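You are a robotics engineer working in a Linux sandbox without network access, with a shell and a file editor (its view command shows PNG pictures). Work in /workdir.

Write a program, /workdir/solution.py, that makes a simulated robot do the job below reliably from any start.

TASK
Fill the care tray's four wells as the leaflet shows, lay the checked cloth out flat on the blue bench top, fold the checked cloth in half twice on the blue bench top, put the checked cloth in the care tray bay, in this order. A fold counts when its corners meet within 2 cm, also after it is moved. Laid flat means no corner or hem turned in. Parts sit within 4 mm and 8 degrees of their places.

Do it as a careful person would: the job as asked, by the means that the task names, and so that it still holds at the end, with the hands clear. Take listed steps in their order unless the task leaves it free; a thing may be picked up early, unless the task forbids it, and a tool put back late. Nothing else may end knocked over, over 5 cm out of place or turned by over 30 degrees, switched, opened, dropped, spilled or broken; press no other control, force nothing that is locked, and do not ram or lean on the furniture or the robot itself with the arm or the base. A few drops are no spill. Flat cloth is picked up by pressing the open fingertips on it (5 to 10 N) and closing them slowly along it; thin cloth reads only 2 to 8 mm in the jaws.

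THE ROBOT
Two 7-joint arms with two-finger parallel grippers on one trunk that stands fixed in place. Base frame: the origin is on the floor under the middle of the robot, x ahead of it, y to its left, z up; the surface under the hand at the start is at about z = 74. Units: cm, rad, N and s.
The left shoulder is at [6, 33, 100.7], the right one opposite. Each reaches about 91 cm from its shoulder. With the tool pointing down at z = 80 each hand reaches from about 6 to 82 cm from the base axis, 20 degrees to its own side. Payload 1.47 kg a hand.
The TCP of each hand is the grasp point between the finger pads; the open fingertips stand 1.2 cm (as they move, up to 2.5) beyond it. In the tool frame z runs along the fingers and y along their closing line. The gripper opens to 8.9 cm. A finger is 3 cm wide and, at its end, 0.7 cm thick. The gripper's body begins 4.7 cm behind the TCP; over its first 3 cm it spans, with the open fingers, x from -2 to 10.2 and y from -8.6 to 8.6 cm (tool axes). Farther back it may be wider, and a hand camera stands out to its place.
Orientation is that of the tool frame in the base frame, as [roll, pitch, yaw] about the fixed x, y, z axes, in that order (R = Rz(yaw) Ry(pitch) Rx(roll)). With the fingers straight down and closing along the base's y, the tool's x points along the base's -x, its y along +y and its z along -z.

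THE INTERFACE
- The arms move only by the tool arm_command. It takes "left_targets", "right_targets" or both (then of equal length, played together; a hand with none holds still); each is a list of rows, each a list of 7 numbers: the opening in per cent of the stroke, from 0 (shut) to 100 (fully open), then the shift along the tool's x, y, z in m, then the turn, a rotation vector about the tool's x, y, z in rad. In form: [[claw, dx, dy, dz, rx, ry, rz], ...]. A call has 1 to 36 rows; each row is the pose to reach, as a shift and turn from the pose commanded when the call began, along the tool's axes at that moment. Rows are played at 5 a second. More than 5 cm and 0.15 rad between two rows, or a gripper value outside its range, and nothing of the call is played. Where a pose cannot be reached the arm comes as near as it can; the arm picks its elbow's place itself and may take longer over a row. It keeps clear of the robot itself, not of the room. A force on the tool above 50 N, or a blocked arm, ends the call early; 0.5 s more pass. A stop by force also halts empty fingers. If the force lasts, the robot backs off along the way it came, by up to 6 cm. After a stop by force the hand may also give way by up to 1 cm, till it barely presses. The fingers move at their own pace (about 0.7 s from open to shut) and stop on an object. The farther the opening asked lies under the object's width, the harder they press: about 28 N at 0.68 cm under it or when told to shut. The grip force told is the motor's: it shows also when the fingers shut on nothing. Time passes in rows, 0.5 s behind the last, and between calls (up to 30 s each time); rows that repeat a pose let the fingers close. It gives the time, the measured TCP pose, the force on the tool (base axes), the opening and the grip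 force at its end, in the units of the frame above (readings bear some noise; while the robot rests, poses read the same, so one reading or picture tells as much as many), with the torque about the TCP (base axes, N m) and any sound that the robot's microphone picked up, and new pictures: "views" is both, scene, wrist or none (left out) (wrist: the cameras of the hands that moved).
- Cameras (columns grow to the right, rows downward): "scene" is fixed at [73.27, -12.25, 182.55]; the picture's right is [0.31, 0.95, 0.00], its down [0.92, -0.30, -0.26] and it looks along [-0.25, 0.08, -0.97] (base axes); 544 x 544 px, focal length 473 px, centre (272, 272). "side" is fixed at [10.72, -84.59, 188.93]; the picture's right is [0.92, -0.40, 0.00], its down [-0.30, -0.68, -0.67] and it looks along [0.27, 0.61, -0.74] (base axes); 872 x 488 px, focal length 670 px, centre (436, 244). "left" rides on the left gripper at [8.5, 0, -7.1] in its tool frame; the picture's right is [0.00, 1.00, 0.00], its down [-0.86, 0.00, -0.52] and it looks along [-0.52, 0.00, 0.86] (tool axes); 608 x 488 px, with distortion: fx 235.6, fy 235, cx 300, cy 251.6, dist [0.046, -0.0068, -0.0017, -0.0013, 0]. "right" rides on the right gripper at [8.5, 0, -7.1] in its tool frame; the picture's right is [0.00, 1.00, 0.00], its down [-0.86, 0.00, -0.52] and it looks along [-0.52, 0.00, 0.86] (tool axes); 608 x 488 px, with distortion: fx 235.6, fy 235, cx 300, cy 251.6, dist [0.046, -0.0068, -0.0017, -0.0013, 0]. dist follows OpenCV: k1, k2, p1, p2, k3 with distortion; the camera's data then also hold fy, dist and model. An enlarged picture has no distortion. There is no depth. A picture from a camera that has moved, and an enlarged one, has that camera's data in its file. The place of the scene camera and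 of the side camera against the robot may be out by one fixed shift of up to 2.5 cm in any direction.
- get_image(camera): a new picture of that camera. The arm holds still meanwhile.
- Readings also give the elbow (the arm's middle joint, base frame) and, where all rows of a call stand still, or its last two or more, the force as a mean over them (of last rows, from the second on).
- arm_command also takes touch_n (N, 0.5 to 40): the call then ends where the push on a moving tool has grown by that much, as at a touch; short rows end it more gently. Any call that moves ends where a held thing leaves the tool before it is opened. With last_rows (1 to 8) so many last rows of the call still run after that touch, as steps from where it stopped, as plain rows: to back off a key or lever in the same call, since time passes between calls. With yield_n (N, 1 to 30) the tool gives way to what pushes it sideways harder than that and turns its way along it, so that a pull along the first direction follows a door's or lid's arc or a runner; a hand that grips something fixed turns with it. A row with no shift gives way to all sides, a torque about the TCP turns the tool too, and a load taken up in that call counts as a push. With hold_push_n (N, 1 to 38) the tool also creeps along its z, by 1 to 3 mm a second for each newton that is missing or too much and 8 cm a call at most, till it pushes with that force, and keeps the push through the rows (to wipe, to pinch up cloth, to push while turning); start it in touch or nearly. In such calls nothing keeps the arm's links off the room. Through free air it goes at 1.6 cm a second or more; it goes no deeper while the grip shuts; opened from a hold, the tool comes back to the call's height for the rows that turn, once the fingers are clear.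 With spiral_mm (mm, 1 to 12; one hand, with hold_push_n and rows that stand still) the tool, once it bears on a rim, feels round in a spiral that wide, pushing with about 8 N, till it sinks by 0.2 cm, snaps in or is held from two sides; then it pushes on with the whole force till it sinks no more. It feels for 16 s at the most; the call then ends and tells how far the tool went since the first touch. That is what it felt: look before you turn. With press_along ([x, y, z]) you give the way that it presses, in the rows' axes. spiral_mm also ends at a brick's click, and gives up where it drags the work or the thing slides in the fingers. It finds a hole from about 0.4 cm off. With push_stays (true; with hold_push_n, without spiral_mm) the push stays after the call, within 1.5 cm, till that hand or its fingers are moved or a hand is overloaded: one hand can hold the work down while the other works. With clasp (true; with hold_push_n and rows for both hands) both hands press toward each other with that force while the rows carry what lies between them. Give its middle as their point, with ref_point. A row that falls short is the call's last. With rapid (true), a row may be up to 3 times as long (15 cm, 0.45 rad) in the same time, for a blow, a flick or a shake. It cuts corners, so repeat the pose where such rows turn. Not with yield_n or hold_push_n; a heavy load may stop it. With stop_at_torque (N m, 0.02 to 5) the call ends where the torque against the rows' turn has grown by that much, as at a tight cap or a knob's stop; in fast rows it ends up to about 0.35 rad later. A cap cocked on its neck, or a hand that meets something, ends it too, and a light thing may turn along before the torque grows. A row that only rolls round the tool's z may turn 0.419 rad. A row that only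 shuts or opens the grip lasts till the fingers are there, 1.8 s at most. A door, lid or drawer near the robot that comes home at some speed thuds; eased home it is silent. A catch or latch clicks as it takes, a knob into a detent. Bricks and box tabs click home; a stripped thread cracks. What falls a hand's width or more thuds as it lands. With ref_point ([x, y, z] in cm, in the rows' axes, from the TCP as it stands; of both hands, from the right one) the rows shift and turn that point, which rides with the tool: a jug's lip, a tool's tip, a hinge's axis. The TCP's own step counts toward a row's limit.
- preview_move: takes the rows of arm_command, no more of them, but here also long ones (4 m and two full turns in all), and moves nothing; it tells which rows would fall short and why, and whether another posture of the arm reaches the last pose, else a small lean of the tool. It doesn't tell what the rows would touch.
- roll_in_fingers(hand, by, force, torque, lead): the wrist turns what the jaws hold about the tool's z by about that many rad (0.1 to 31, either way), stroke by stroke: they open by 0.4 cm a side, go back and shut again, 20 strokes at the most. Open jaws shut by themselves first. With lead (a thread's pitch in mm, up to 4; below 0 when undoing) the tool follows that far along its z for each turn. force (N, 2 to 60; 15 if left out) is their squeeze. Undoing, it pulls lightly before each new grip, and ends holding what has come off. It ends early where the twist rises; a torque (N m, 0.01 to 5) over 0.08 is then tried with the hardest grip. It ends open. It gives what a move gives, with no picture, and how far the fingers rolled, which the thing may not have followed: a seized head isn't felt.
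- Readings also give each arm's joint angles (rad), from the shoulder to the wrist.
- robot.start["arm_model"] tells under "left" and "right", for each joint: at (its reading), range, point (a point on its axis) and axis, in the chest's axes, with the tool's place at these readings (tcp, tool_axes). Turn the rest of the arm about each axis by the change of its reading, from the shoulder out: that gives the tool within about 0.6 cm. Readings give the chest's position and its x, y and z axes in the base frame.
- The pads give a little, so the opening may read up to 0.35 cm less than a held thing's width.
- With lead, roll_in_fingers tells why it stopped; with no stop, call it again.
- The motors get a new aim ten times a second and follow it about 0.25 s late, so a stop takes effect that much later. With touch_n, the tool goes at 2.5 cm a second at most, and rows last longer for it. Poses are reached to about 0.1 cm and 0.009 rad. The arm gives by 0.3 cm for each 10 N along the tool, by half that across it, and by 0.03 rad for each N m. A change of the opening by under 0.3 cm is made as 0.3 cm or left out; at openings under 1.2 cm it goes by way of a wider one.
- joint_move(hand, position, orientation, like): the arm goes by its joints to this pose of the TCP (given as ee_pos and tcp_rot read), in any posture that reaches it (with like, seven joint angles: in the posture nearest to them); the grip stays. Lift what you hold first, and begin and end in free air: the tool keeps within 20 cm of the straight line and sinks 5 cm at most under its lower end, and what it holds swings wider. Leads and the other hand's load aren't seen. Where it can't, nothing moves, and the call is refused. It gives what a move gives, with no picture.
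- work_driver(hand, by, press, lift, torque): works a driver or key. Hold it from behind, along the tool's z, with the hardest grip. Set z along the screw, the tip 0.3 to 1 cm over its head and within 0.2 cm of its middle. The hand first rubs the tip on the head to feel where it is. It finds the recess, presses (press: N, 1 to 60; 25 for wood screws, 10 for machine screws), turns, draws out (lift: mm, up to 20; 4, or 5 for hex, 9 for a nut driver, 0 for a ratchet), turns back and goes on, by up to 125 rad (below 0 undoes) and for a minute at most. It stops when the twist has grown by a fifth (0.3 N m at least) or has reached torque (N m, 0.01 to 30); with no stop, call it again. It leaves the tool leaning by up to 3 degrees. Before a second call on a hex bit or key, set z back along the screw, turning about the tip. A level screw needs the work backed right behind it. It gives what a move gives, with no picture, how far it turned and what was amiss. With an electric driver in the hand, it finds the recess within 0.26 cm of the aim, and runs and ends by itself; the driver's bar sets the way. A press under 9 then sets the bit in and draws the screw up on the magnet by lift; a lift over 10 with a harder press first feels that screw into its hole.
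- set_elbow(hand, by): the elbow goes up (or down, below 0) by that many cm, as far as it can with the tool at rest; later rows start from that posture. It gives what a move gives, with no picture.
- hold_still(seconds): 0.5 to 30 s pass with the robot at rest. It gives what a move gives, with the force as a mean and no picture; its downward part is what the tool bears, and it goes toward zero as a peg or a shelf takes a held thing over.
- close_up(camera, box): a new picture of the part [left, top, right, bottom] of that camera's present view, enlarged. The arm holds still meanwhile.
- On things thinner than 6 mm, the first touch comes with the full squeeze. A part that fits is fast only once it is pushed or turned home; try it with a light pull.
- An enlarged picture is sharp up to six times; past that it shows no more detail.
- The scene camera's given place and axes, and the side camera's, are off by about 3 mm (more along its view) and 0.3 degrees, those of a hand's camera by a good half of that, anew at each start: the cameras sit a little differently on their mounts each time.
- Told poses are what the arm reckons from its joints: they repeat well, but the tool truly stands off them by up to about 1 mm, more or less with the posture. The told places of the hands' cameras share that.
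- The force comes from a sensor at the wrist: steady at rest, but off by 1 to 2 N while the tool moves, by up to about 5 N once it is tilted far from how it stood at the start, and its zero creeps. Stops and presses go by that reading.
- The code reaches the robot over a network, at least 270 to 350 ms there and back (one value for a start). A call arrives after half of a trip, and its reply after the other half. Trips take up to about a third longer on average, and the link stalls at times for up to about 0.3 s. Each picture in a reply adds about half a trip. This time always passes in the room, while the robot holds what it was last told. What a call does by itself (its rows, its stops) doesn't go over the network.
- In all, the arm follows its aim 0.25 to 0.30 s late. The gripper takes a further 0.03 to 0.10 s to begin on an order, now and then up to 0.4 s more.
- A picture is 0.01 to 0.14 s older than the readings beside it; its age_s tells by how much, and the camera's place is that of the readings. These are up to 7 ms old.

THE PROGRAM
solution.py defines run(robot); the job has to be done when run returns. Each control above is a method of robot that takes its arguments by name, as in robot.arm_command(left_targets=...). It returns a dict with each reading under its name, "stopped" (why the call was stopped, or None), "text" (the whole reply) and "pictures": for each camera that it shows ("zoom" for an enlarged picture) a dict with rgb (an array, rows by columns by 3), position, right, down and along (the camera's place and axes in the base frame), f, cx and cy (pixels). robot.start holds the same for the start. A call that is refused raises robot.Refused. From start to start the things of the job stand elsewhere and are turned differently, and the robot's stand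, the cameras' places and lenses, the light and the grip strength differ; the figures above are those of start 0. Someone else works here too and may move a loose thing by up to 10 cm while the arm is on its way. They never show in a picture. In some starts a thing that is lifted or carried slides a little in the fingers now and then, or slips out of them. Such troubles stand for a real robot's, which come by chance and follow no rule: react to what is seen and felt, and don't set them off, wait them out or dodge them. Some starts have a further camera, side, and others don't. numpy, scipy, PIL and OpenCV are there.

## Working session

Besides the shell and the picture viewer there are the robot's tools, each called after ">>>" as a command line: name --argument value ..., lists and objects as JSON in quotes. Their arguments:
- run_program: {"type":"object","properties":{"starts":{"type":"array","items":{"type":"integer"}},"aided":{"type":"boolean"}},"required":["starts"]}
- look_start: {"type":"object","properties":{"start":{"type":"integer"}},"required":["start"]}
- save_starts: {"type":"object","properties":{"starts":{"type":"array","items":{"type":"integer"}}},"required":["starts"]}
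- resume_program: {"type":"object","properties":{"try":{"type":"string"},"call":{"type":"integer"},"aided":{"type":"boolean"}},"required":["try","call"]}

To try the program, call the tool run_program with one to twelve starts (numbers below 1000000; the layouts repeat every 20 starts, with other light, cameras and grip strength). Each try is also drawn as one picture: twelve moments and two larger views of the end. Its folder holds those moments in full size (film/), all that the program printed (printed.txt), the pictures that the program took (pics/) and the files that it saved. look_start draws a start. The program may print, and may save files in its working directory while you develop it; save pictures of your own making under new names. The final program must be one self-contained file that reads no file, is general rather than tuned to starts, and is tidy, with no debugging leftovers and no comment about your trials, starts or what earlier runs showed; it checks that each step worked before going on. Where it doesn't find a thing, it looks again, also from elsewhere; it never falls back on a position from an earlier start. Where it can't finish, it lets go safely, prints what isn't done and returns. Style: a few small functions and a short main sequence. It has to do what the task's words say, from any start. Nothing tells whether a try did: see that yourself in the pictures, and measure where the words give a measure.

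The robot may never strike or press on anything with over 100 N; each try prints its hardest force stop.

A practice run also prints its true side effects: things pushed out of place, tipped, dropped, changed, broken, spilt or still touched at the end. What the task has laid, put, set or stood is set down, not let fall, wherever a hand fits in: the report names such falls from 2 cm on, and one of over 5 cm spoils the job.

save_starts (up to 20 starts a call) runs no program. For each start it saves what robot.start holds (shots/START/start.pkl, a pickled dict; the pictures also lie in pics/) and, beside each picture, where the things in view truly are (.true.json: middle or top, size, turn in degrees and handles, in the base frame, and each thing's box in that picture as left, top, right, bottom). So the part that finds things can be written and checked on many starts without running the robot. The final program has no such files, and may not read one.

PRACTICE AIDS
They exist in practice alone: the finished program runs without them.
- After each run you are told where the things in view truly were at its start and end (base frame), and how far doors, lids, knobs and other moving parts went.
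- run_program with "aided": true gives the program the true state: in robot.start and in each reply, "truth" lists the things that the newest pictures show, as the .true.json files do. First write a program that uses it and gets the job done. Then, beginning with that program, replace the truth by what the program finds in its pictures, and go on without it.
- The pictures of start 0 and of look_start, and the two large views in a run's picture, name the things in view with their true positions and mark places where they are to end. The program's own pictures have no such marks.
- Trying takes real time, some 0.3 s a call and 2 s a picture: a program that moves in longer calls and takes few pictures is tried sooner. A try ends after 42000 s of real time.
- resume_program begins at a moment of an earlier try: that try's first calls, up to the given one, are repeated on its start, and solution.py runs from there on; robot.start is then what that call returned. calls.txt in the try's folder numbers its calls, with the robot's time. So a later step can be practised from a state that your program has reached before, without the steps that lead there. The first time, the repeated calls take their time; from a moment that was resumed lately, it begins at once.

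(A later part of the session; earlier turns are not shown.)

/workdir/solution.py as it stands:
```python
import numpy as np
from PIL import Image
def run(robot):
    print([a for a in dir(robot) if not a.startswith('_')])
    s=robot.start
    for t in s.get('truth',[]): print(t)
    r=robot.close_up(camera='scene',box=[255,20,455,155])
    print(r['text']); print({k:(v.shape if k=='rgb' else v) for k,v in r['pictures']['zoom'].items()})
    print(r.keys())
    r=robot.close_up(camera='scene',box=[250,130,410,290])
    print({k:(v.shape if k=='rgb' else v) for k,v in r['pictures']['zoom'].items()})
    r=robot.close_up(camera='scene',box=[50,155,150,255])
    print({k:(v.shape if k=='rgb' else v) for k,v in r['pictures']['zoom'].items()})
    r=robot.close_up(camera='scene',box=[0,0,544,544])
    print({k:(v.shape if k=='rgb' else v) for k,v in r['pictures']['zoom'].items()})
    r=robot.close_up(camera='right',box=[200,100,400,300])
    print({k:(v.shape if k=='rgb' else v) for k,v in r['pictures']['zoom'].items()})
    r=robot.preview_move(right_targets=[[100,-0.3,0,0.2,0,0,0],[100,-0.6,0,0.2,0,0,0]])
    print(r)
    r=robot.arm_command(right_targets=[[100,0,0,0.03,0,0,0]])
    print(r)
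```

>>> run_program --starts '[5]' --aided true

```text
start 5: the program ran to its end; ended at 4 s after 7 calls; force stops 0; side effects: none; picture: runs/002_start5/film.png
truly, at the start (base frame, cm): flax oil bottle middle [76.1, -35.3, 78.9], turned -162.0 degrees; wax tin middle [69.3, -23.1, 75.7], turned -96.0 degrees; scouring salt jar middle [61.2, -20.7, 77.5], turned -159.0 degrees; pot brush middle [75.3, -47.6, 77.5], turned -82.0 degrees; checked cloth middle [62.7, 27.4, 75.7], its own corners [[57.9, 33.8, 74.1], [50.0, 25.6, 74.9], [71.4, 27.7, 74.1], [69.3, 39.1, 74.1]], 31% lying open; blue bench top top [68.0, -10.0, 74.0], turned -90.0 degrees; care tray bay top [48.6, -43.0, 74.6], turned -90.0 degrees; care tray middle [51.6, -43.0, 75.4], turned -90.0 degrees
truly, at the end (base frame, cm): flax oil bottle middle [76.1, -35.3, 78.9], turned -162.0 degrees; wax tin middle [69.3, -23.1, 75.7], turned -96.0 degrees; scouring salt jar middle [61.2, -20.7, 77.5], turned -159.0 degrees; pot brush middle [75.3, -47.6, 77.5], turned -82.0 degrees; checked cloth middle [62.7, 27.4, 75.7], its own corners [[57.9, 33.8, 74.1], [50.0, 25.6, 74.9], [71.4, 27.7, 74.1], [69.3, 39.1, 74.1]], 31% lying open; blue bench top top [68.0, -10.0, 74.0], turned -90.0 degrees; care tray bay top [48.6, -43.0, 74.6], turned -90.0 degrees; care tray middle [51.6, -43.0, 75.4], turned -90.0 degrees
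\nleft_elbow: [6.81, 31.49, 130.38]\nright_ee_pos: [42.52, -39.12, 105.4]\nright_tcp_rot: [3.14, 0.0, -3.138]\nright_force: [-0.3, -0.1, 0.3]\nright_wrist_torque: [0.01, -0.04, 0.0]\nright_opening: 8.87\nright_finger_force: 0.0\nright_joint angles: [-1.059, -0.517, 0.702, 2.145, 0.33, 1.415, 2.658]\nright_elbow: [3.6, -21.8, 128.18]\nright joints allow a turn about the tool's z of: [1.222, -6.109]\nchest position: [0.01, 0.01, 100.72]\nchest axes: [[1.0, 0.0, 0.0], [0.0, 1.0, -0.0001], [0.0, 0.0001, 1.0]]", 't': 3.7, 'left_ee_pos': [38.97, 3.45, 106.05], 'left_tcp_rot': [-3.142, -0.002, -3.142], 'left_force': [0.0, 0.1, 0.1], 'left_wrist_torque': [-0.02, 0.0, -0.01], 'left_opening': 8.87, 'left_finger_force': 0.1, 'left_joint angles': [0.571, -0.126, 0.148, 1.909, 0.019, 1.358, -2.428], 'left_elbow': [6.81, 31.49, 130.38], 'right_ee_pos': [42.52, -39.12, 105.4], 'right_tcp_rot': [3.14, 0.0, -3.138], 'right_force': [-0.3, -0.1, 0.3], 'right_wrist_torque': [0.01, -0.04, 0.0], 'right_opening': 8.87, 'right_finger_force': 0.0, 'right_joint angles': [-1.059, -0.517, 0.702, 2.145, 0.33, 1.415, 2.658], 'right_elbow': [3.6, -21.8, 128.18], "right joints allow a turn about the tool's z of": [1.222, -6.109], 'chest position': [0.01, 0.01, 100.72], 'chest axes': [[1.0, 0.0, 0.0], [0.0, 1.0, -0.0001], [0.0, 0.0001, 1.0]], 'truth': [{'name': 'flax oil bottle', 'centre': [76.1, -35.3, 78.9], 'size': [3.6, 3.6, 9.9], 'yaw': -162.0, 'tilt': 0, 'foot_top_z': [74.0, 83.9]}, {'name': 'wax tin', 'centre': [69.3, -23.1, 75.7], 'size': [5.0, 5.0, 3.4], 'yaw': -96.0, 'tilt': 0, 'foot_top_z': [74.0, 77.4]}, {'name': 'scouring salt jar', 'centre': [61.2, -20.7, 77.5], 'size': [3.9, 3.9, 7.0], 'yaw': -159.0, 'tilt': 0, 'foot_top_z': [74.0, 81.0]}, {'name': 'pot brush', 'centre': [75.3, -47.6, 77.5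], 'size': [4.4, 4.4, 7.1], 'yaw': -82.0, 'tilt': 0, 'foot_top_z': [74.0, 81.1]}, {'name': 'checked cloth', 'centre': [62.7, 27.4, 75.7], 'corners': [[77.1, 24.2, 75.1], [69.3, 39.1, 74.1], [50.0, 25.6, 74.9], [60.4, 19.7, 74.6]], 'top_z': 81.6, 'own_corners': [[57.9, 33.8, 74.1], [50.0, 25.6, 74.9], [71.4, 27.7, 74.1], [69.3, 39.1, 74.1]], 'lies_open': 0.31}, {'name': 'blue bench top', 'top': [68.0, -10.0, 74.0], 'size': [124.0, 69.0], 'yaw': -90.0}, {'name': 'care tray bay', 'top': [48.6, -43.0, 74.6], 'size': [21.5, 21.5], 'yaw': -90.0}, {'name': 'care tray', 'centre': [51.6, -43.0, 75.4], 'size': [23.1, 29.2, 2.8], 'yaw': -90.0, 'tilt': 0, 'foot_top_z': [74.0, 76.8]}], 'pictures': {}}
```

```bash
cd /workdir; ls -R runs/002_start5; cat runs/002_start5/calls.txt; cut -c1-900 runs/002_start5/printed.txt
```

```text
runs/002_start5:
calls.txt
film
film.png
pics
printed.txt
solution.py

runs/002_start5/film:
00_0s.png
01_0s.png
02_0s.png
03_0s.png
04_0s.png
05_0s.png
06_4s.png
07_4s.png
08_4s.png
09_4s.png
10_4s.png
11_4s.png

runs/002_start5/pics:
000_left.json
000_left.png
000_right.json
000_right.png
000_scene.json
000_scene.png
000_side.json
000_side.png
001_zoom.json
001_zoom.png
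002_zoom.json
002_zoom.png
003_zoom.json
003_zoom.png
004_zoom.json
004_zoom.png
005_zoom.json
005_zoom.png
1 0.2 s close_up
2 0.7 s close_up
3 1.1 s close_up
4 1.7 s close_up
5 2.1 s close_up
6 2.6 s preview_move
7 3.7 s arm_command
['Refused', 'start']
{'name': 'flax oil bottle', 'centre': [76.1, -35.3, 78.9], 'size': [3.6, 3.6, 9.9], 'yaw': -162.0, 'tilt': 0, 'foot_top_z': [74.0, 83.9]}
{'name': 'wax tin', 'centre': [69.3, -23.1, 75.7], 'size': [5.0, 5.0, 3.4], 'yaw': -96.0, 'tilt': 0, 'foot_top_z': [74.0, 77.4]}
{'name': 'scouring salt jar', 'centre': [61.2, -20.7, 77.5], 'size': [3.9, 3.9, 7.0], 'yaw': -159.0, 'tilt': 0, 'foot_top_z': [74.0, 81.0]}
{'name': 'pot brush', 'centre': [75.3, -47.6, 77.5], 'size': [4.4, 4.4, 7.1], 'yaw': -82.0, 'tilt': 0, 'foot_top_z': [74.0, 81.1]}
{'name': 'checked cloth', 'centre': [62.7, 27.4, 75.7], 'corners': [[77.1, 24.2, 75.1], [69.3, 39.1, 74.1], [50.0, 25.6, 74.9], [60.4, 19.7, 74.6]], 'top_z': 81.6, 'own_corners': [[57.9, 33.8, 74.1], [50.0, 25.6, 74.9], [71.4, 27.7, 74.1], [69.3, 39.1, 74.1]], 'lies_open': 0.31}
{'name': 'blue bench top', 'top': [68.0, -10.0, 74.0], 'size': [124.0, 69.0], 'yaw': -90.0}
{'name': 'care tray bay', 'top': [48.6, -43.0, 74.6], 'size': [21.5, 21.5], 'yaw': -90.0}
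{'name': 'care tray', 'centre': [51.6, -43.0, 75.4], 'size': [23.1, 29.2, 2.8], 'yaw': -90.0, 'tilt': 0, 'foot_top_z': [74.0, 76.8]}
2.72 times; it has an f, cx and cy of its own
{'position': array([ 35.23, -18.9 , 187.68]), 'right': array([-0.0381, -0.9993,  0.    ]), 'down': array([-0.9941,  0.0379, -0.1014]), 'along': array([ 0.1013, -0.0039, -0.9948]), 'f': 1130.2, 'cx': 46.2, 'cy': 739.8, 'age_s': 0.031, 'rgb': (544, 544, 3)}
dict_keys(['stopped', 'text', '2.72 times; it has an f, cx and cy of its own', 'truth', 'pictures'])
{'position': array([ 35.23, -18.9 , 187.68]), 'right': array([-0.0381, -0.9993,  0.    ]), 'down': array([-0.9941,  0.0379, -0.1014]), 'along': array([ 0.1013, -0.0039, -0.9948]), 'f': 1412.7, 'cx': 74.8, 'cy': 482.8, 'age_s': 0.034, 'rgb': (544, 544, 3)}
{'position': array([ 35.23, -18.9 , 187.68]), 'right': array([-0.0381, -0.9993,  0.    ]), 'down': array([-0.9941,  0.0379, -0.1014]), 'along': array([ 0.1013, -0.0039, -0.9948]), 'f': 2260.3, 'cx': 1207.7, 'cy': 636.5, 'age_s': 0.037, 'rgb': (544, 544, 3)}
{'position': array([ 35.23, -18.9 , 187.68]), 'right': array([-0.0381, -0.9993,  0.    ]), 'down': array([-0.9941,  0.0379, -0.1014]), 'along': array([ 0.1013, -0.0039, -0.9948]), 'f': 415.5, 'cx': 272.0, 'cy': 272.0, 'age_s': 0.023, 'rgb': (544, 544, 3)}
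{'position': array([ 34.07, -39.16, 115.38]), 'right': array([-0.002 ,  1.    ,  0.0022]), 'down': array([8.564e-01, 7.000e-04, 5.162e-01]), 'along': array([ 0.5162,  0.003 , -0.8564]), 'f': 580.6, 'cx': 303.5, 'cy': 366.9, 'age_s': 0.046, 'rgb': (486, 608, 3)}
{'stopped': None, 'text': 'right hand would fall short: row 2 (row 2: joint 7 at its end (1 is at the shoulder); short by 25.5 cm and 0.0 rad; no clear posture reaches the last pose from here)', 'right hand would fall short': 'row 2 (row 2: joint 7 at its end (1 is at the shoulder); short by 25.5 cm and 0.0 rad; no clear posture reaches the last pose from here)', 'truth': [{'name': 'flax oil bottle', 'centre': [76.1, -35.3, 78.9], 'size': [3.6, 3.6, 9.9], 'yaw': -162.0, 'tilt': 0, 'foot_top_z': [74.0, 83.9]}, {'name': 'wax tin', 'centre': [69.3, -23.1, 75.7], 'size': [5.0, 5.0, 3.4], 'yaw': -96.0, 'tilt': 0, 'foot_top_z': [74.0, 77.4]}, {'name': 'scouring salt jar', 'centre': [61.2, -20.7, 77.5], 'size': [3.9, 3.9, 7.0], 'yaw': -159.0, 'tilt': 0, 'foot_top_z': [74.0, 81.0]}, {'name': 'pot brush', 'centre': [75.3, -47.6, 77.5], 'size': [4.4, 4.4, 7.1], 'yaw': -82.0, 'tilt': 0, 'foot_top_z
{'stopped': None, 'text': "t: 3.7\nleft_ee_pos: [38.97, 3.45, 106.05]\nleft_tcp_rot: [-3.142, -0.002, -3.142]\nleft_force: [0.0, 0.1, 0.1]\nleft_wrist_torque: [-0.02, 0.0, -0.01]\nleft_opening: 8.87\nleft_finger_force: 0.1\nleft_joint angles: [0.571, -0.126, 0.148, 1.909, 0.019, 1.358, -2.428]\nleft_elbow: [6.81, 31.49, 130.38]\nright_ee_pos: [42.52, -39.12, 105.4]\nright_tcp_rot: [3.14, 0.0, -3.138]\nright_force: [-0.3, -0.1, 0.3]\nright_wrist_torque: [0.01, -0.04, 0.0]\nright_opening: 8.87\nright_finger_force: 0.0\nright_joint angles: [-1.059, -0.517, 0.702, 2.145, 0.33, 1.415, 2.658]\nright_elbow: [3.6, -21.8, 128.18]\nright joints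 allow a turn about the tool's z of: [1.222, -6.109]\nchest position: [0.01, 0.01, 100.72]\nchest axes: [[1.0, 0.0, 0.0], [0.0, 1.0, -0.0001], [0.0, 0.0001, 1.0]]", 't': 3.7, 'left_ee_pos': [38.97, 3.45, 106.05], 'left_tcp_rot': [-3.142, -0.002, -3.142], 'le
```

```bash
cd /workdir; python3 -c "
from PIL import Image
import numpy as np
a=[Image.open(f'runs/002_start5/pics/00{i}_zoom.png').convert('RGB') for i in (1,2,3)]
a[0]=a[0].resize((1088,1088),Image.LANCZOS)
W=Image.new('RGB',(1632,1088))
W.paste(a[0],(0,0));W.paste(a[1],(1088,0));W.paste(a[2],(1088,544));W.save('view/a.png')"
```

```text
(no output)
```

View /workdir/view/a.png

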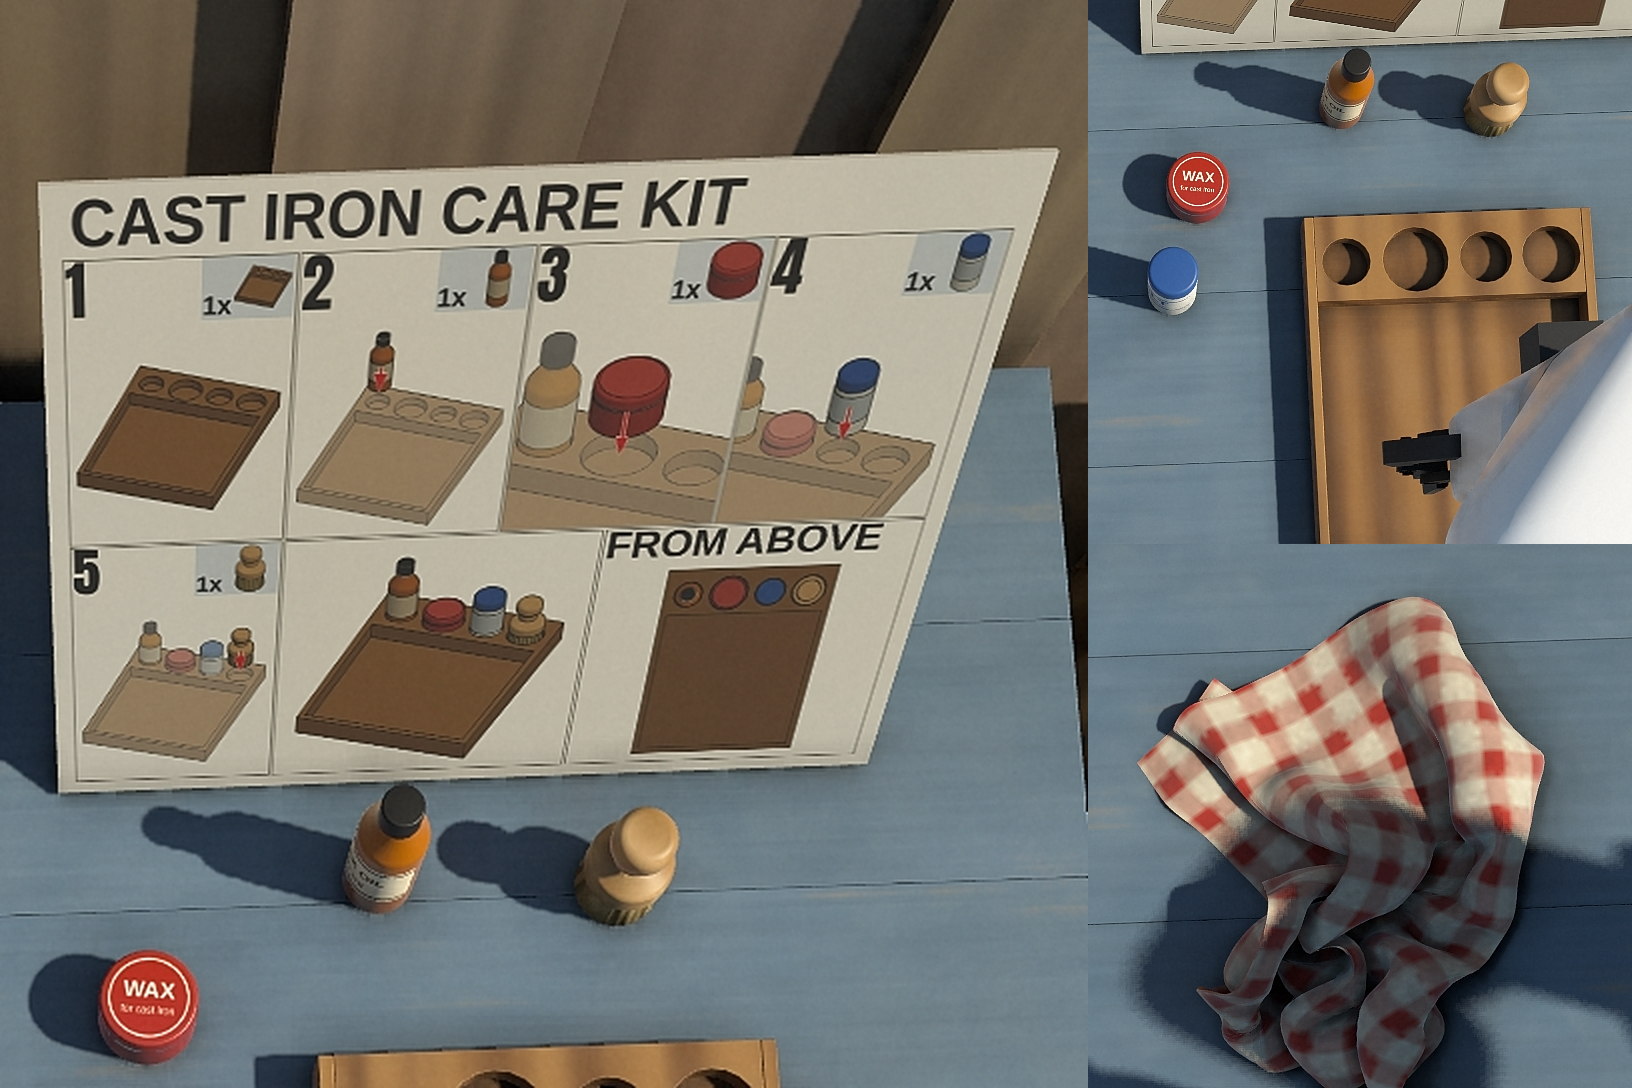

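```bash
cd /workdir; mkdir -p dev; cat > dev/base.py <<'EOF'
import numpy as np, cv2, pickle
from scipy.spatial.transform import Rotation as Rot, Slerp
from PIL import Image
SH={'left':np.array([6,33,100.7]),'right':np.array([6,-33,100.7])}
Z=74.0
def down(yaw, lean=0.0, toward=None):
    """fingers down, camera side toward yaw (deg); fingertips lean by `lean` deg toward direction `toward`"""
    a=np.radians(yaw)
    x=np.array([np.cos(a),np.sin(a),0]); z=np.array([0,0,-1.]); R=np.column_stack([x,np.cross(z,x),z])
    t=np.radians(yaw if toward is None else toward)
    ax=np.array([np.sin(t),-np.cos(t),0])
    return Rot.from_rotvec(ax*np.radians(lean)).as_matrix()@R
class Bot:
    def __init__(s,robot):
        s.r=robot; s.st=robot.start; s.grip={}
        for h in ('left','right'):
            o=s.st[h+'_opening']; s.grip[h]=0 if o<1.2 else min(100,o/8.88*100)
        s.truth=robot.start.get('truth')
    def take(s,rep):
        if 'left_ee_pos' in rep: s.st=rep
        if rep.get('truth'): s.truth=rep['truth']
        return rep
    def pose(s,h):
        return np.array(s.st[h+'_ee_pos'],float),Rot.from_euler('xyz',s.st[h+'_tcp_rot']).as_matrix()
    def rows(s,h,path):
        p0,R0=s.pose(h)
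        return [[float(g),*(R0.T@(p-p0)/100).tolist(),*Rot.from_matrix(R0.T@R).as_rotvec().tolist()] for p,R,g in path]
    def play(s,paths,**kw):
        n=len(next(iter(paths.values())))
        for i in range(0,n,36):
            rep=s.take(s.r.arm_command(**{h+'_targets':s.rows(h,p[i:i+36]) for h,p in paths.items()},**kw))
            for h,p in paths.items(): s.grip[h]=p[i:i+36][-1][2]
            if rep['stopped']: break
        return rep
    def go(s,step=4.0,turn=0.13,hold=0,opts={},**ways):
        """ways: hand -> list of (p,R,grip); None keeps"""
        cur={h:(*s.pose(h),s.grip[h]) for h in ways}; paths={h:[] for h in ways}
        for k in range(len(next(iter(ways.values())))):
            nxt={}
            for h,w in ways.items():
                w=list(w[k])+[None]*3
                nxt[h]=tuple(c if v is None else (np.asarray(v,float)) for c,v in zip(cur[h],w))
            n=1
            for h in ways:
                n=max(n,int(np.ceil(np.linalg.norm(nxt[h][0]-cur[h][0])/step)),int(np.ceil(Rot.from_matrix(cur[h][1].T@nxt[h][1]).magnitude()/turn)))
            for h in ways:
                rv=Rot.from_matrix(cur[h][1].T@nxt[h][1]).as_rotvec()
                for i in range(1,n+1):
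                    f=i/n
                    paths[h].append((cur[h][0]+f*(nxt[h][0]-cur[h][0]),cur[h][1]@Rot.from_rotvec(rv*f).as_matrix(),float(cur[h][2]+f*(nxt[h][2]-cur[h][2]))))
            cur=nxt
        for h in ways: paths[h]+= [paths[h][-1]]*hold
        return s.play(paths,**opts)
    def info(s,h,tag=''):
        st=s.st
        print(tag,h,'t',st['t'],'p',st[h+'_ee_pos'],'F',st[h+'_force'],'open',st[h+'_opening'],'ff',st[h+'_finger_force'],'stop',st['stopped'])
    def cloth(s):
        return [t for t in s.truth if t['name']=='checked cloth'][0]
    def pic(s,cam):
        return s.take(s.r.get_image(camera=cam))['pictures'][cam]
    def zoom(s,cam,P,half):
        c=s.r.start['pictures'][cam] if cam in s.r.start['pictures'] else None
        if c is None:
            if not hasattr(s,'cams'): s.cams={}
            if cam not in s.cams: s.cams[cam]=s.pic(cam)
            c=s.cams[cam]
        d=np.asarray(P,float)-c['position']; w=d@c['along']
        u=c['cx']+c['f']*(d@c['right'])/w; v=c['cy']+c['f']*(d@c['down'])/w; k=c['f']*half/w
        H,W=c['rgb'].shape[:2]
        box=[max(0,u-k),max(0,v-k),min(W,u+k),min(H,v+k)]
        return s.take(s.r.close_up(camera=cam,box=[int(b) for b in box]))['pictures']['zoom']
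    def pinch(s,h,xy,R,opening=40,force=7,n=8):
        s.go(**{h:[([xy[0],xy[1],Z+10],R,opening),([xy[0],xy[1],Z+4.5],R,opening)]})
        s.go(step=0.5,opts=dict(touch_n=3),**{h:[([xy[0],xy[1],Z+0.5],R,opening)]}); s.info(h,'touch')
        p,R=s.pose(h)
        path=[(p,R,opening)]*3+[(p,R,opening*(1-i/n)) for i in range(1,n+1)]+[(p,R,0)]*2
        s.play({h:path},hold_push_n=force); s.info(h,'pinch')
EOF
cat > dev/e1.py <<'EOF'
def run(robot):
    b=Bot(robot)
    c=b.cloth(); print(c)
    k=np.array(c['own_corners'][3]); m=np.array(c['centre'])
    b.take(robot.joint_move(hand='left',position=[45,35,105],orientation=Rot.from_matrix(down(0,31)).as_euler('xyz').tolist(),like=[0,0,0,1.5,0,1.5,0]))
    print(b.st['text'])
    b.pic('left')
    d=(m-k)[:2]; d/=np.linalg.norm(d)
    xy=k[:2]+2.0*d
    R=down(np.degrees(np.arctan2(-d[1],-d[0])))
    b.pinch('left',xy,R,opening=35)
    b.pic('left')
    b.go(step=2,left=[([xy[0],xy[1],Z+10],R,0)]); b.info('left','up'); b.pic('left')
    b.go(step=3,left=[([50,30,Z+55],down(0),0)]); b.info('left','up'); b.pic('left'); b.pic('side'); b.pic('right')
    print(b.cloth())
EOF
cat > mk.sh <<'EOF'
#!/bin/bash
cat "$@" > /workdir/solution.py
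EOF
chmod +x mk.sh; ./mk.sh dev/base.py dev/e1.py
```

```text
(no output)
```

>>> run_program --starts '[0]' --aided true

```text
start 0: the program ran to its end; ended at 23 s after 12 calls; force stops 0; side effects: none; picture: runs/003_start0/film.png
truly, at the start (base frame, cm): flax oil bottle middle [57.7, -36.8, 78.9], turned -12.0 degrees; wax tin middle [56.4, -3.4, 75.7], turned 177.0 degrees; scouring salt jar middle [47.9, -3.6, 77.5], turned -53.0 degrees; pot brush middle [53.1, -12.7, 77.5], turned 180.0 degrees; checked cloth middle [46.1, 40.6, 75.6], its own corners [[41.1, 45.5, 74.1], [33.6, 39.7, 74.9], [54.0, 40.8, 74.1], [52.5, 50.4, 74.1]], 29% lying open; blue bench top top [53.0, 5.0, 74.0], turned -90.0 degrees; care tray bay top [33.5, -28.0, 74.6], turned -90.0 degrees; care tray middle [36.6, -28.0, 75.4], turned -90.0 degrees; leaflet middle [75.8, -27.3, 87.3], turned -89.0 degrees
truly, at the end (base frame, cm): flax oil bottle middle [57.7, -36.8, 78.9], turned -12.0 degrees; wax tin middle [56.4, -3.4, 75.7], turned 177.0 degrees; scouring salt jar middle [47.9, -3.6, 77.5], turned -53.0 degrees; pot brush middle [53.1, -12.7, 77.5], turned 180.0 degrees; checked cloth middle [46.0, 40.9, 75.6], its own corners [[41.1, 45.5, 74.1], [33.6, 39.7, 75.0], [54.1, 41.1, 74.1], [51.1, 51.3, 74.1]], 29% lying open; blue bench top top [53.0, 5.0, 74.0], turned -90.0 degrees; care tray bay top [33.5, -28.0, 74.6], turned -90.0 degrees; care tray middle [36.6, -28.0, 75.4], turned -90.0 degrees; leaflet middle [75.8, -27.3, 87.3], turned -89.0 degrees
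{'name': 'checked cloth', 'centre': [46.1, 40.6, 75.6], 'corners': [[59.0, 38.7, 75.5], [39.5, 49.8, 75.1], [33.6, 39.7, 74.9], [52.3, 32.2, 77.3]], 'top_z': 80.7, 'own_corners': [[41.1, 45.5, 74.1], [33.6, 39.7, 74.9], [54.0, 40.8, 74.1], [52.5, 50.4, 74.1]], 'lies_open': 0.29}
t: 3.1
left_ee_pos: [44.96, 35.05, 104.96]
left_tcp_rot: [-3.14, -0.543, 0.0]
left_force: [-0.2, -0.1, 0.9]
left_wrist_torque: [-0.01, 0.04, 0.01]
left_opening: 8.88
left_finger_force: 0.1
left_joint angles: [-0.979, -0.962, 0.686, 2.55, 0.906, 1.019, -0.737]
left_elbow: [-3.3, 13.09, 120.79]
right_ee_pos: [43.33, -16.37, 104.34]
right_tcp_rot: [3.141, 0.0, -3.141]
right_force: [0.0, 0.2, 0.2]
right_wrist_torque: [-0.03, 0.01, 0.0]
right_opening: 8.88
right_finger_force: 0.0
right_joint angles: [1.445, -0.4, -0.862, 2.061, -0.307, 1.358, -2.452]
right_elbow: [8.91, -41.7, 128.98]
chest position: [0.01, -0.0, 100.69]
chest axes: [[1.0, 0.0, 0.0], [0.0, 1.0, 0.0], [0.0, 0.0, 1.0]]
touch left t 8.7 p [51.46, 48.7, 76.83] F [-0.2, 0.2, 1.5] open 3.12 ff 0.0 stop stopped in row 6 (left hand): the force on the tool changed by as much as was asked; the commanded pose now lies on the row's line, as far along as the tool got
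pinch left t 13.9 p [51.6, 48.63, 76.72] F [0.5, -1.0, 7.4] open 0.0 ff 22.2 stop None
up left t 16.1 p [51.2, 48.75, 83.69] F [-0.6, 0.1, 0.1] open 0.0 ff 23.3 stop None
up left t 20.9 p [49.98, 30.17, 129.15] F [-0.2, -0.1, 0.0] open 0.0 ff 22.6 stop None
{'name': 'checked cloth', 'centre': [46.0, 40.9, 75.6], 'corners': [[58.6, 39.8, 75.0], [39.4, 49.9, 75.0], [33.6, 39.7, 75.0], [49.7, 31.7, 75.7]], 'top_z': 80.7, 'own_corners': [[41.1, 45.5, 74.1], [33.6, 39.7, 75.0], [54.1, 41.1, 74.1], [51.1, 51.3, 74.1]], 'lies_open': 0.29}
```

```bash
cd /workdir; cat > mont.py <<'EOF'
import sys,glob
from PIL import Image,ImageDraw
import os
def mont(files,out,cols=3,w=520):
    ims=[Image.open(f).convert('RGB') for f in files]
    ims=[im.resize((w,int(im.height*w/im.width)),Image.LANCZOS) for im in ims]
    rows=[ims[i:i+cols] for i in range(0,len(ims),cols)]
    H=sum(max(i.height for i in r) for r in rows)
    W=Image.new('RGB',(w*min(cols,len(ims)),H)); y=0;k=0
    for r in rows:
        for j,im in enumerate(r):
            W.paste(im,(j*w,y)); ImageDraw.Draw(W).text((j*w+3,y+3),'/'.join(files[k].split('/')[-2:]),fill=(255,255,0)); k+=1
        y+=max(i.height for i in r)
    W.save(out)
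if __name__=='__main__':
    cols=int(sys.argv[1]); w=int(sys.argv[2])
    mont(sys.argv[3:],'/workdir/view/a.png',cols,w)
EOF
ls runs/003_start0/pics/*.png; python3 mont.py 3 500 runs/003_start0/pics/00[1-5]*.png
```

```text
runs/003_start0/pics/000_left.png
runs/003_start0/pics/000_right.png
runs/003_start0/pics/000_scene.png
runs/003_start0/pics/000_side.png
runs/003_start0/pics/002_left.png
runs/003_start0/pics/008_left.png
runs/003_start0/pics/010_left.png
runs/003_start0/pics/013_left.png
runs/003_start0/pics/014_side.png
runs/003_start0/pics/015_right.png
```

View /workdir/view/a.png

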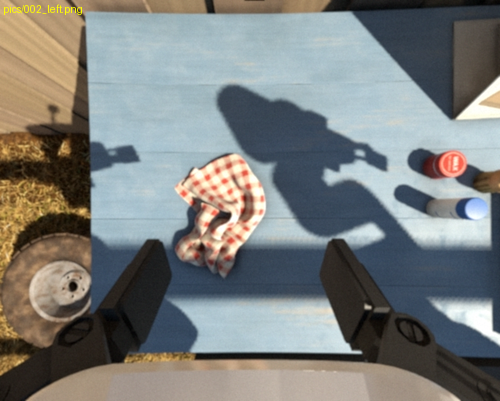

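```bash
cd /workdir; python3 mont.py 3 500 runs/003_start0/pics/008*.png runs/003_start0/pics/01*.png
```

```text
(no output)
```

View /workdir/view/a.png

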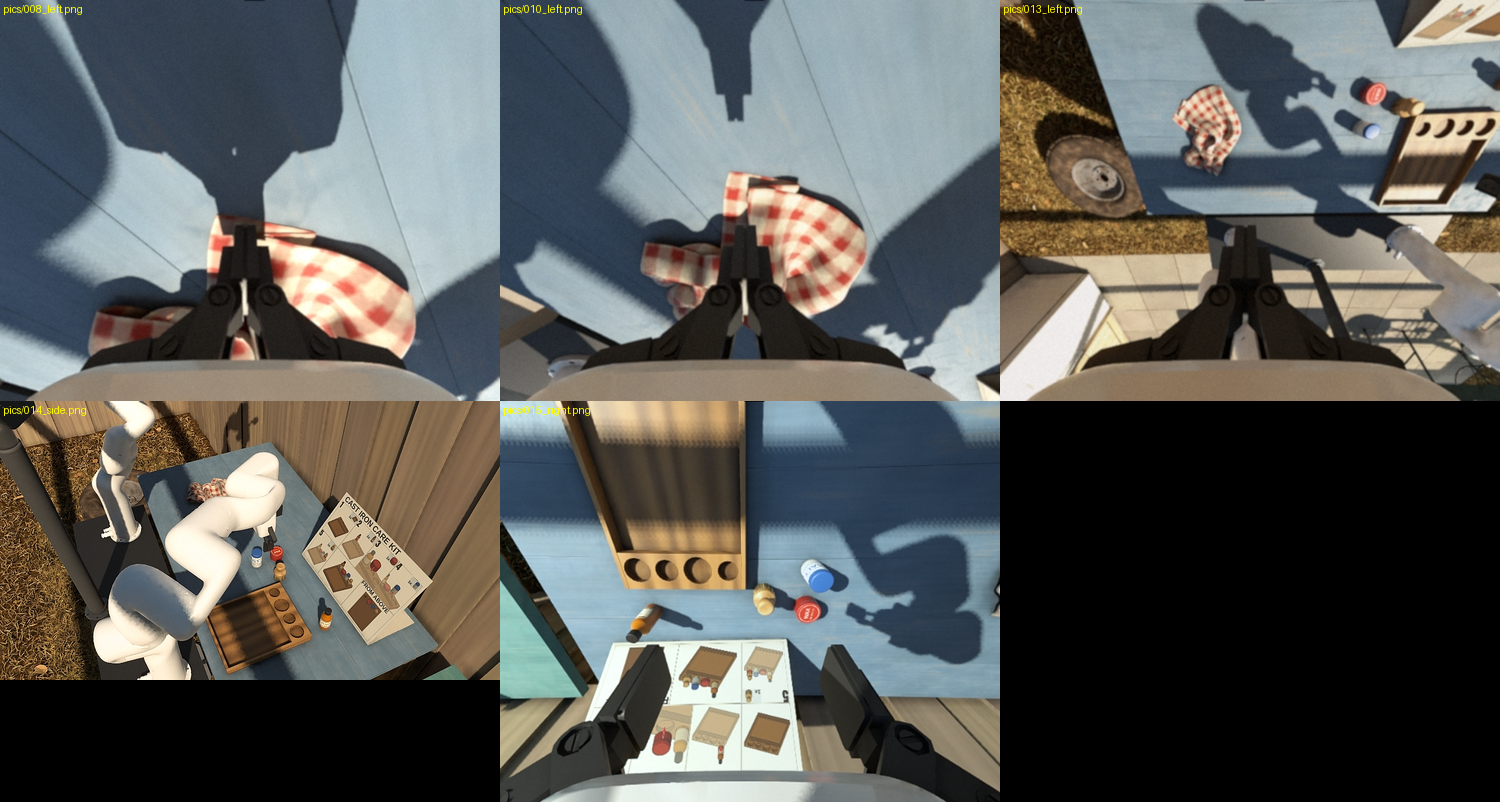

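```bash
cd /workdir; cat > dev/e1.py <<'EOF'
def run(robot):
    b=Bot(robot)
    c=b.cloth(); 
    k=np.array(c['own_corners'][3]); m=np.array(c['centre'])
    b.take(robot.joint_move(hand='left',position=[45,35,105],orientation=Rot.from_matrix(down(0,31)).as_euler('xyz').tolist(),like=[0,0,0,1.5,0,1.5,0]))
    b.take(robot.joint_move(hand='right',position=[40,-22,105],orientation=Rot.from_matrix(down(-90,0)).as_euler('xyz').tolist(),like=[0,0,0,1.5,0,1.5,0]))
    b.take(robot.close_up(camera='left',box=[200,170,350,350]))
    d=(m-k)[:2]; d/=np.linalg.norm(d)
    xy=k[:2]+3.5*d
    R=down(np.degrees(np.arctan2(-d[1],-d[0])))
    b.pinch('left',xy,R,opening=70,n=12)
    b.take(robot.close_up(camera='left',box=[200,170,400,370]))
    b.go(step=2,left=[([xy[0],xy[1],Z+10],R,0)]); b.info('left','up'); b.pic('left')
    b.go(step=3,left=[([45,25,Z+55],down(0),0)],right=[([40,-10,Z+30],down(-90,55,90),100)]); b.info('left','up'); b.pic('left'); b.pic('scene'); b.pic('right')
    print(b.cloth())
EOF
./mk.sh dev/base.py dev/e1.py
```

```text
(no output)
```

>>> run_program --starts '[0]' --aided true

```text
start 0: the program ran to its end; ended at 28 s after 13 calls; force stops 0; side effects: oiling cloth is still touched; picture: runs/004_start0/film.png
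truly, at the start (base frame, cm): flax oil bottle middle [57.7, -36.8, 78.9], turned -12.0 degrees; wax tin middle [56.4, -3.4, 75.7], turned 177.0 degrees; scouring salt jar middle [47.9, -3.6, 77.5], turned -53.0 degrees; pot brush middle [53.1, -12.7, 77.5], turned 180.0 degrees; checked cloth middle [46.1, 40.6, 75.6], its own corners [[41.1, 45.5, 74.1], [33.6, 39.7, 74.9], [54.0, 40.8, 74.1], [52.5, 50.4, 74.1]], 29% lying open; blue bench top top [53.0, 5.0, 74.0], turned -90.0 degrees; care tray bay top [33.5, -28.0, 74.6], turned -90.0 degrees; care tray middle [36.6, -28.0, 75.4], turned -90.0 degrees; leaflet middle [75.8, -27.3, 87.3], turned -89.0 degrees
truly, at the end (base frame, cm): flax oil bottle middle [57.7, -36.8, 78.9], turned -12.0 degrees; wax tin middle [56.4, -3.4, 75.7], turned 177.0 degrees; scouring salt jar middle [47.9, -3.6, 77.5], turned -53.0 degrees; pot brush middle [53.1, -12.7, 77.5], turned 180.0 degrees; checked cloth middle [42.5, 24.7, 110.3], its own corners [[39.5, 24.3, 95.1], [37.9, 24.2, 92.5], [44.4, 23.9, 107.1], [47.5, 25.9, 113.6]], 13% lying open; blue bench top top [53.0, 5.0, 74.0], turned -90.0 degrees; care tray bay top [33.5, -28.0, 74.6], turned -90.0 degrees; care tray middle [36.6, -28.0, 75.4], turned -90.0 degrees; leaflet middle [75.8, -27.3, 87.3], turned -89.0 degrees
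touch left t 13.9 p [50.61, 47.48, 76.45] F [-0.3, 0.3, 1.7] open 6.2 ff 0.1 stop stopped in row 6 (left hand): the force on the tool changed by as much as was asked; the commanded pose now lies on the row's line, as far along as the tool got
pinch left t 18.6 p [50.8, 47.43, 76.8] F [1.5, -0.3, 5.7] open 0.08 ff 27.5 stop None
up left t 20.8 p [50.44, 47.52, 83.73] F [0.0, 0.1, 0.2] open 0.08 ff 27.8 stop None
up left t 25.8 p [45.28, 24.9, 129.0] F [0.2, 0.2, -0.4] open 0.08 ff 28.2 stop None
{'name': 'checked cloth', 'centre': [42.7, 25.1, 110.3], 'corners': [[48.6, 18.3, 108.8], [44.0, 35.5, 100.1], [41.7, 34.6, 99.1], [41.5, 17.0, 104.1]], 'top_z': 126.8, 'own_corners': [[39.8, 25.0, 95.1], [38.5, 25.1, 92.4], [44.8, 24.2, 107.1], [47.5, 26.5, 113.6]], 'lies_open': 0.13}
```

```bash
cd /workdir; d=$(ls -d runs/* | tail -1); python3 mont.py 3 500 $(ls $d/pics/*.png | grep -v /000_)
```

```text
(no output)
```

View /workdir/view/a.png

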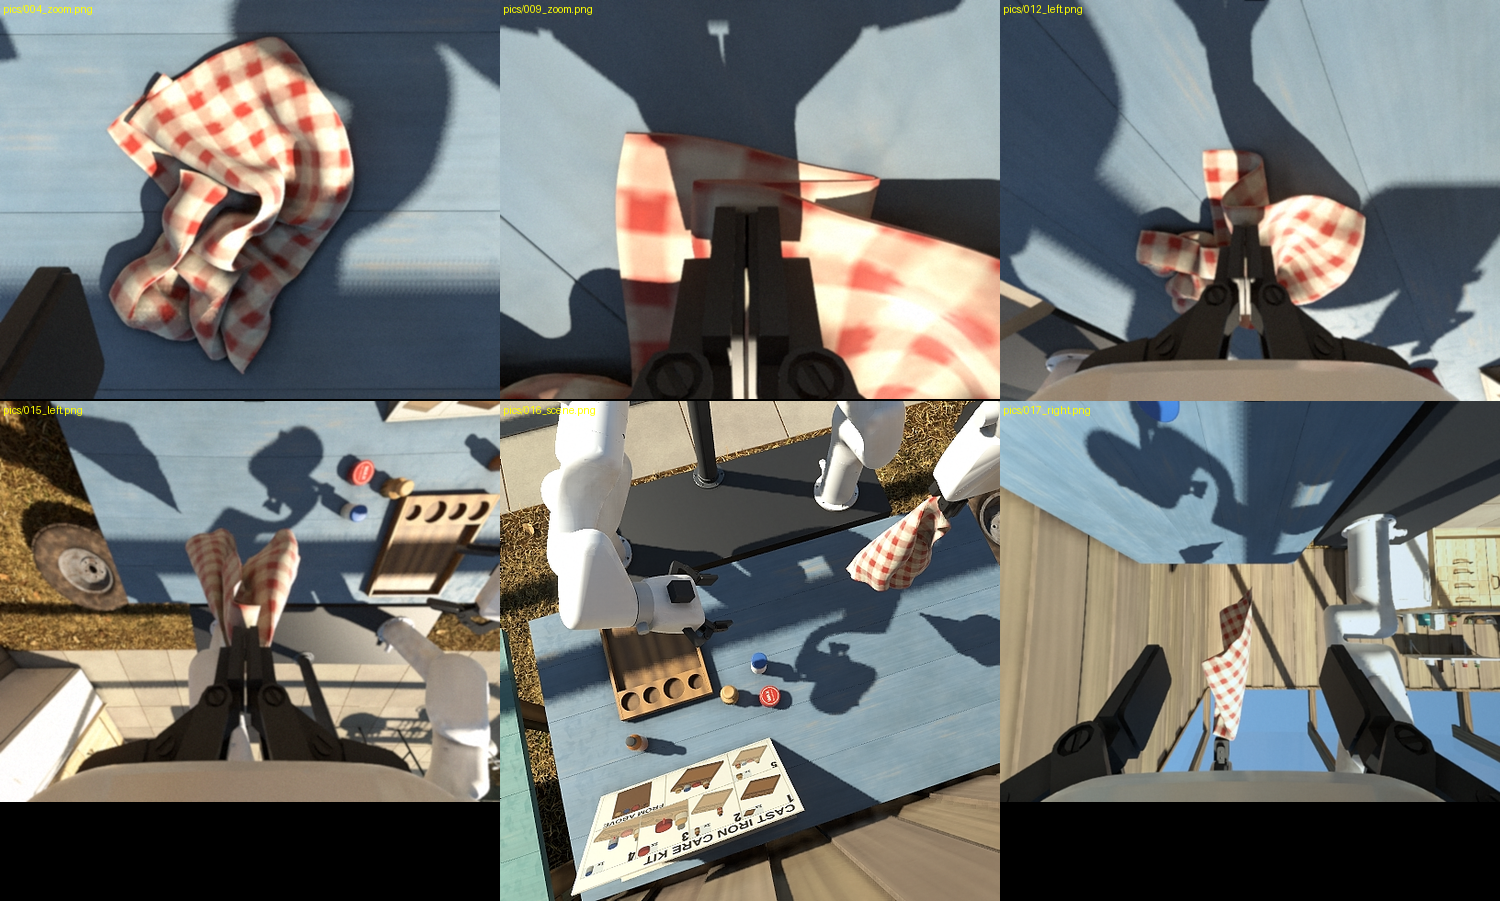

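```bash
cd /workdir; cat runs/004_start0/calls.txt | tail -3; cat > last.sh <<'EOF'
#!/bin/bash
# montage of the newest run's pictures: last.sh cols width [pattern]
cd /workdir; d=$(ls -d runs/* | sort -V | tail -1); python3 mont.py $1 $2 $(ls $d/pics/*${3}*.png | grep -v /000_); echo $d; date
EOF
chmod +x last.sh
cat >> dev/base.py <<'EOF'
def top(b,h,xy,zz=33):
    """hand camera straight over xy"""
    yaw=np.degrees(np.arctan2(xy[1]-SH[h][1],xy[0]-SH[h][0]))
    R=down(yaw,31)
    p=np.array([xy[0],xy[1],Z+zz+10])-R@np.array([8.5,0,-7.1])+np.array([np.cos(np.radians(yaw)),np.sin(np.radians(yaw)),0])*-8
    b.go(**{h:[(p,R,100)]})
    return b.take(b.r.close_up(camera=h,box=[130,30,470,310]))['pictures']['zoom']
def cc(b):
    b.take(b.r.close_up(camera='scene',box=[0,0,544,544])) if False else None
    c=b.cloth(); k=np.array(c['own_corners'])
    print('  corners',c['own_corners'],'open',c['lies_open'],'top',c['top_z'])
    return k
EOF
cat > dev/e1.py <<'EOF'
def run(robot):
    b=Bot(robot)
    b.go(right=[([35,-25,Z+35],down(0),100)])
    R=down(0)
    b.go(step=2.5,left=[([45,45,Z+38],R,0),([45,15,Z+10],R,0),([45,8,Z+4],R,0)])
    b.go(left=[(None,None,50)]); b.go(left=[([45,8,Z+15],R,50)])
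    top(b,'left',(45,25)); k=cc(b)
    m=np.array(b.cloth()['centre'])
    i=np.argmax(k[:,1]); k=k[i]
    d=(m-k)[:2]; d/=np.linalg.norm(d)
    xy=k[:2]+2.5*d
    R=down(np.degrees(np.arctan2(-d[1],-d[0]))-90)
    b.pinch('left',xy,R,opening=55,n=10)
    b.take(robot.close_up(camera='left',box=[200,170,400,370]))
    b.go(step=2,left=[([xy[0],xy[1],Z+10],R,0)]); b.info('left','up'); b.pic('left')
    b.go(step=3,left=[([45,25,Z+55],down(0),0)],right=[([40,-10,Z+30],down(-90,55,90),100)]); b.info('left','up'); b.pic('left'); b.pic('right'); cc(b)
EOF
./mk.sh dev/base.py dev/e1.py
```

```text
11 26.1 s get_image
12 26.6 s get_image
13 27.2 s get_image
```

>>> resume_program --try "004_start0" --call 13 --aided true

```text
start 0: the program ran to its end; ended at 63 s after 15 calls; force stops 0; side effects: oiling cloth is still touched; picture: runs/005_start0/film.png
truly, at the start (base frame, cm): flax oil bottle middle [57.7, -36.8, 78.9], turned -12.0 degrees; wax tin middle [56.4, -3.4, 75.7], turned 177.0 degrees; scouring salt jar middle [47.9, -3.6, 77.5], turned -53.0 degrees; pot brush middle [53.1, -12.7, 77.5], turned 180.0 degrees; checked cloth middle [46.1, 40.6, 75.6], its own corners [[41.1, 45.5, 74.1], [33.6, 39.7, 74.9], [54.0, 40.8, 74.1], [52.5, 50.4, 74.1]], 29% lying open; blue bench top top [53.0, 5.0, 74.0], turned -90.0 degrees; care tray bay top [33.5, -28.0, 74.6], turned -90.0 degrees; care tray middle [36.6, -28.0, 75.4], turned -90.0 degrees; leaflet middle [75.8, -27.3, 87.3], turned -89.0 degrees
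truly, at the end (base frame, cm): flax oil bottle middle [57.7, -36.8, 78.9], turned -12.0 degrees; wax tin middle [56.4, -3.4, 75.7], turned 177.0 degrees; scouring salt jar middle [47.9, -3.6, 77.5], turned -53.0 degrees; pot brush middle [53.1, -12.7, 77.5], turned 180.0 degrees; checked cloth middle [46.1, 24.7, 106.3], its own corners [[46.0, 25.0, 99.4], [45.0, 25.0, 126.3], [45.0, 29.0, 100.1], [48.4, 20.6, 84.2]], 16% lying open; blue bench top top [53.0, 5.0, 74.0], turned -90.0 degrees; care tray bay top [33.5, -28.0, 74.6], turned -90.0 degrees; care tray middle [36.6, -28.0, 75.4], turned -90.0 degrees; leaflet middle [75.8, -27.3, 87.3], turned -89.0 degrees
  corners [[41.5, 37.9, 74.1], [41.0, 41.4, 74.3], [44.5, 24.0, 74.1], [48.3, 20.5, 74.2]] open 0.35 top 77.9
touch left t 49.2 p [41.28, 38.99, 76.55] F [-0.1, -0.2, 1.5] open 4.88 ff 0.0 stop stopped in row 6 (left hand): the force on the tool changed by as much as was asked; the commanded pose now lies on the row's line, as far along as the tool got
pinch left t 55.0 p [41.37, 38.93, 76.71] F [0.8, -0.7, 4.0] open 0.24 ff 27.9 stop None
up left t 57.2 p [41.13, 38.93, 83.9] F [-0.2, -0.2, 0.0] open 0.24 ff 28.2 stop None
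up left t 61.9 p [45.07, 25.04, 128.95] F [0.1, 0.0, -0.7] open 0.24 ff 27.4 stop None
  corners [[46.7, 25.0, 99.3], [45.0, 25.0, 126.3], [45.3, 28.5, 100.1], [47.7, 21.1, 84.1]] open 0.15 top 128.6
```

```bash
/workdir/last.sh 3 500
```

```text
runs/005_start0
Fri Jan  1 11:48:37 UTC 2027
```

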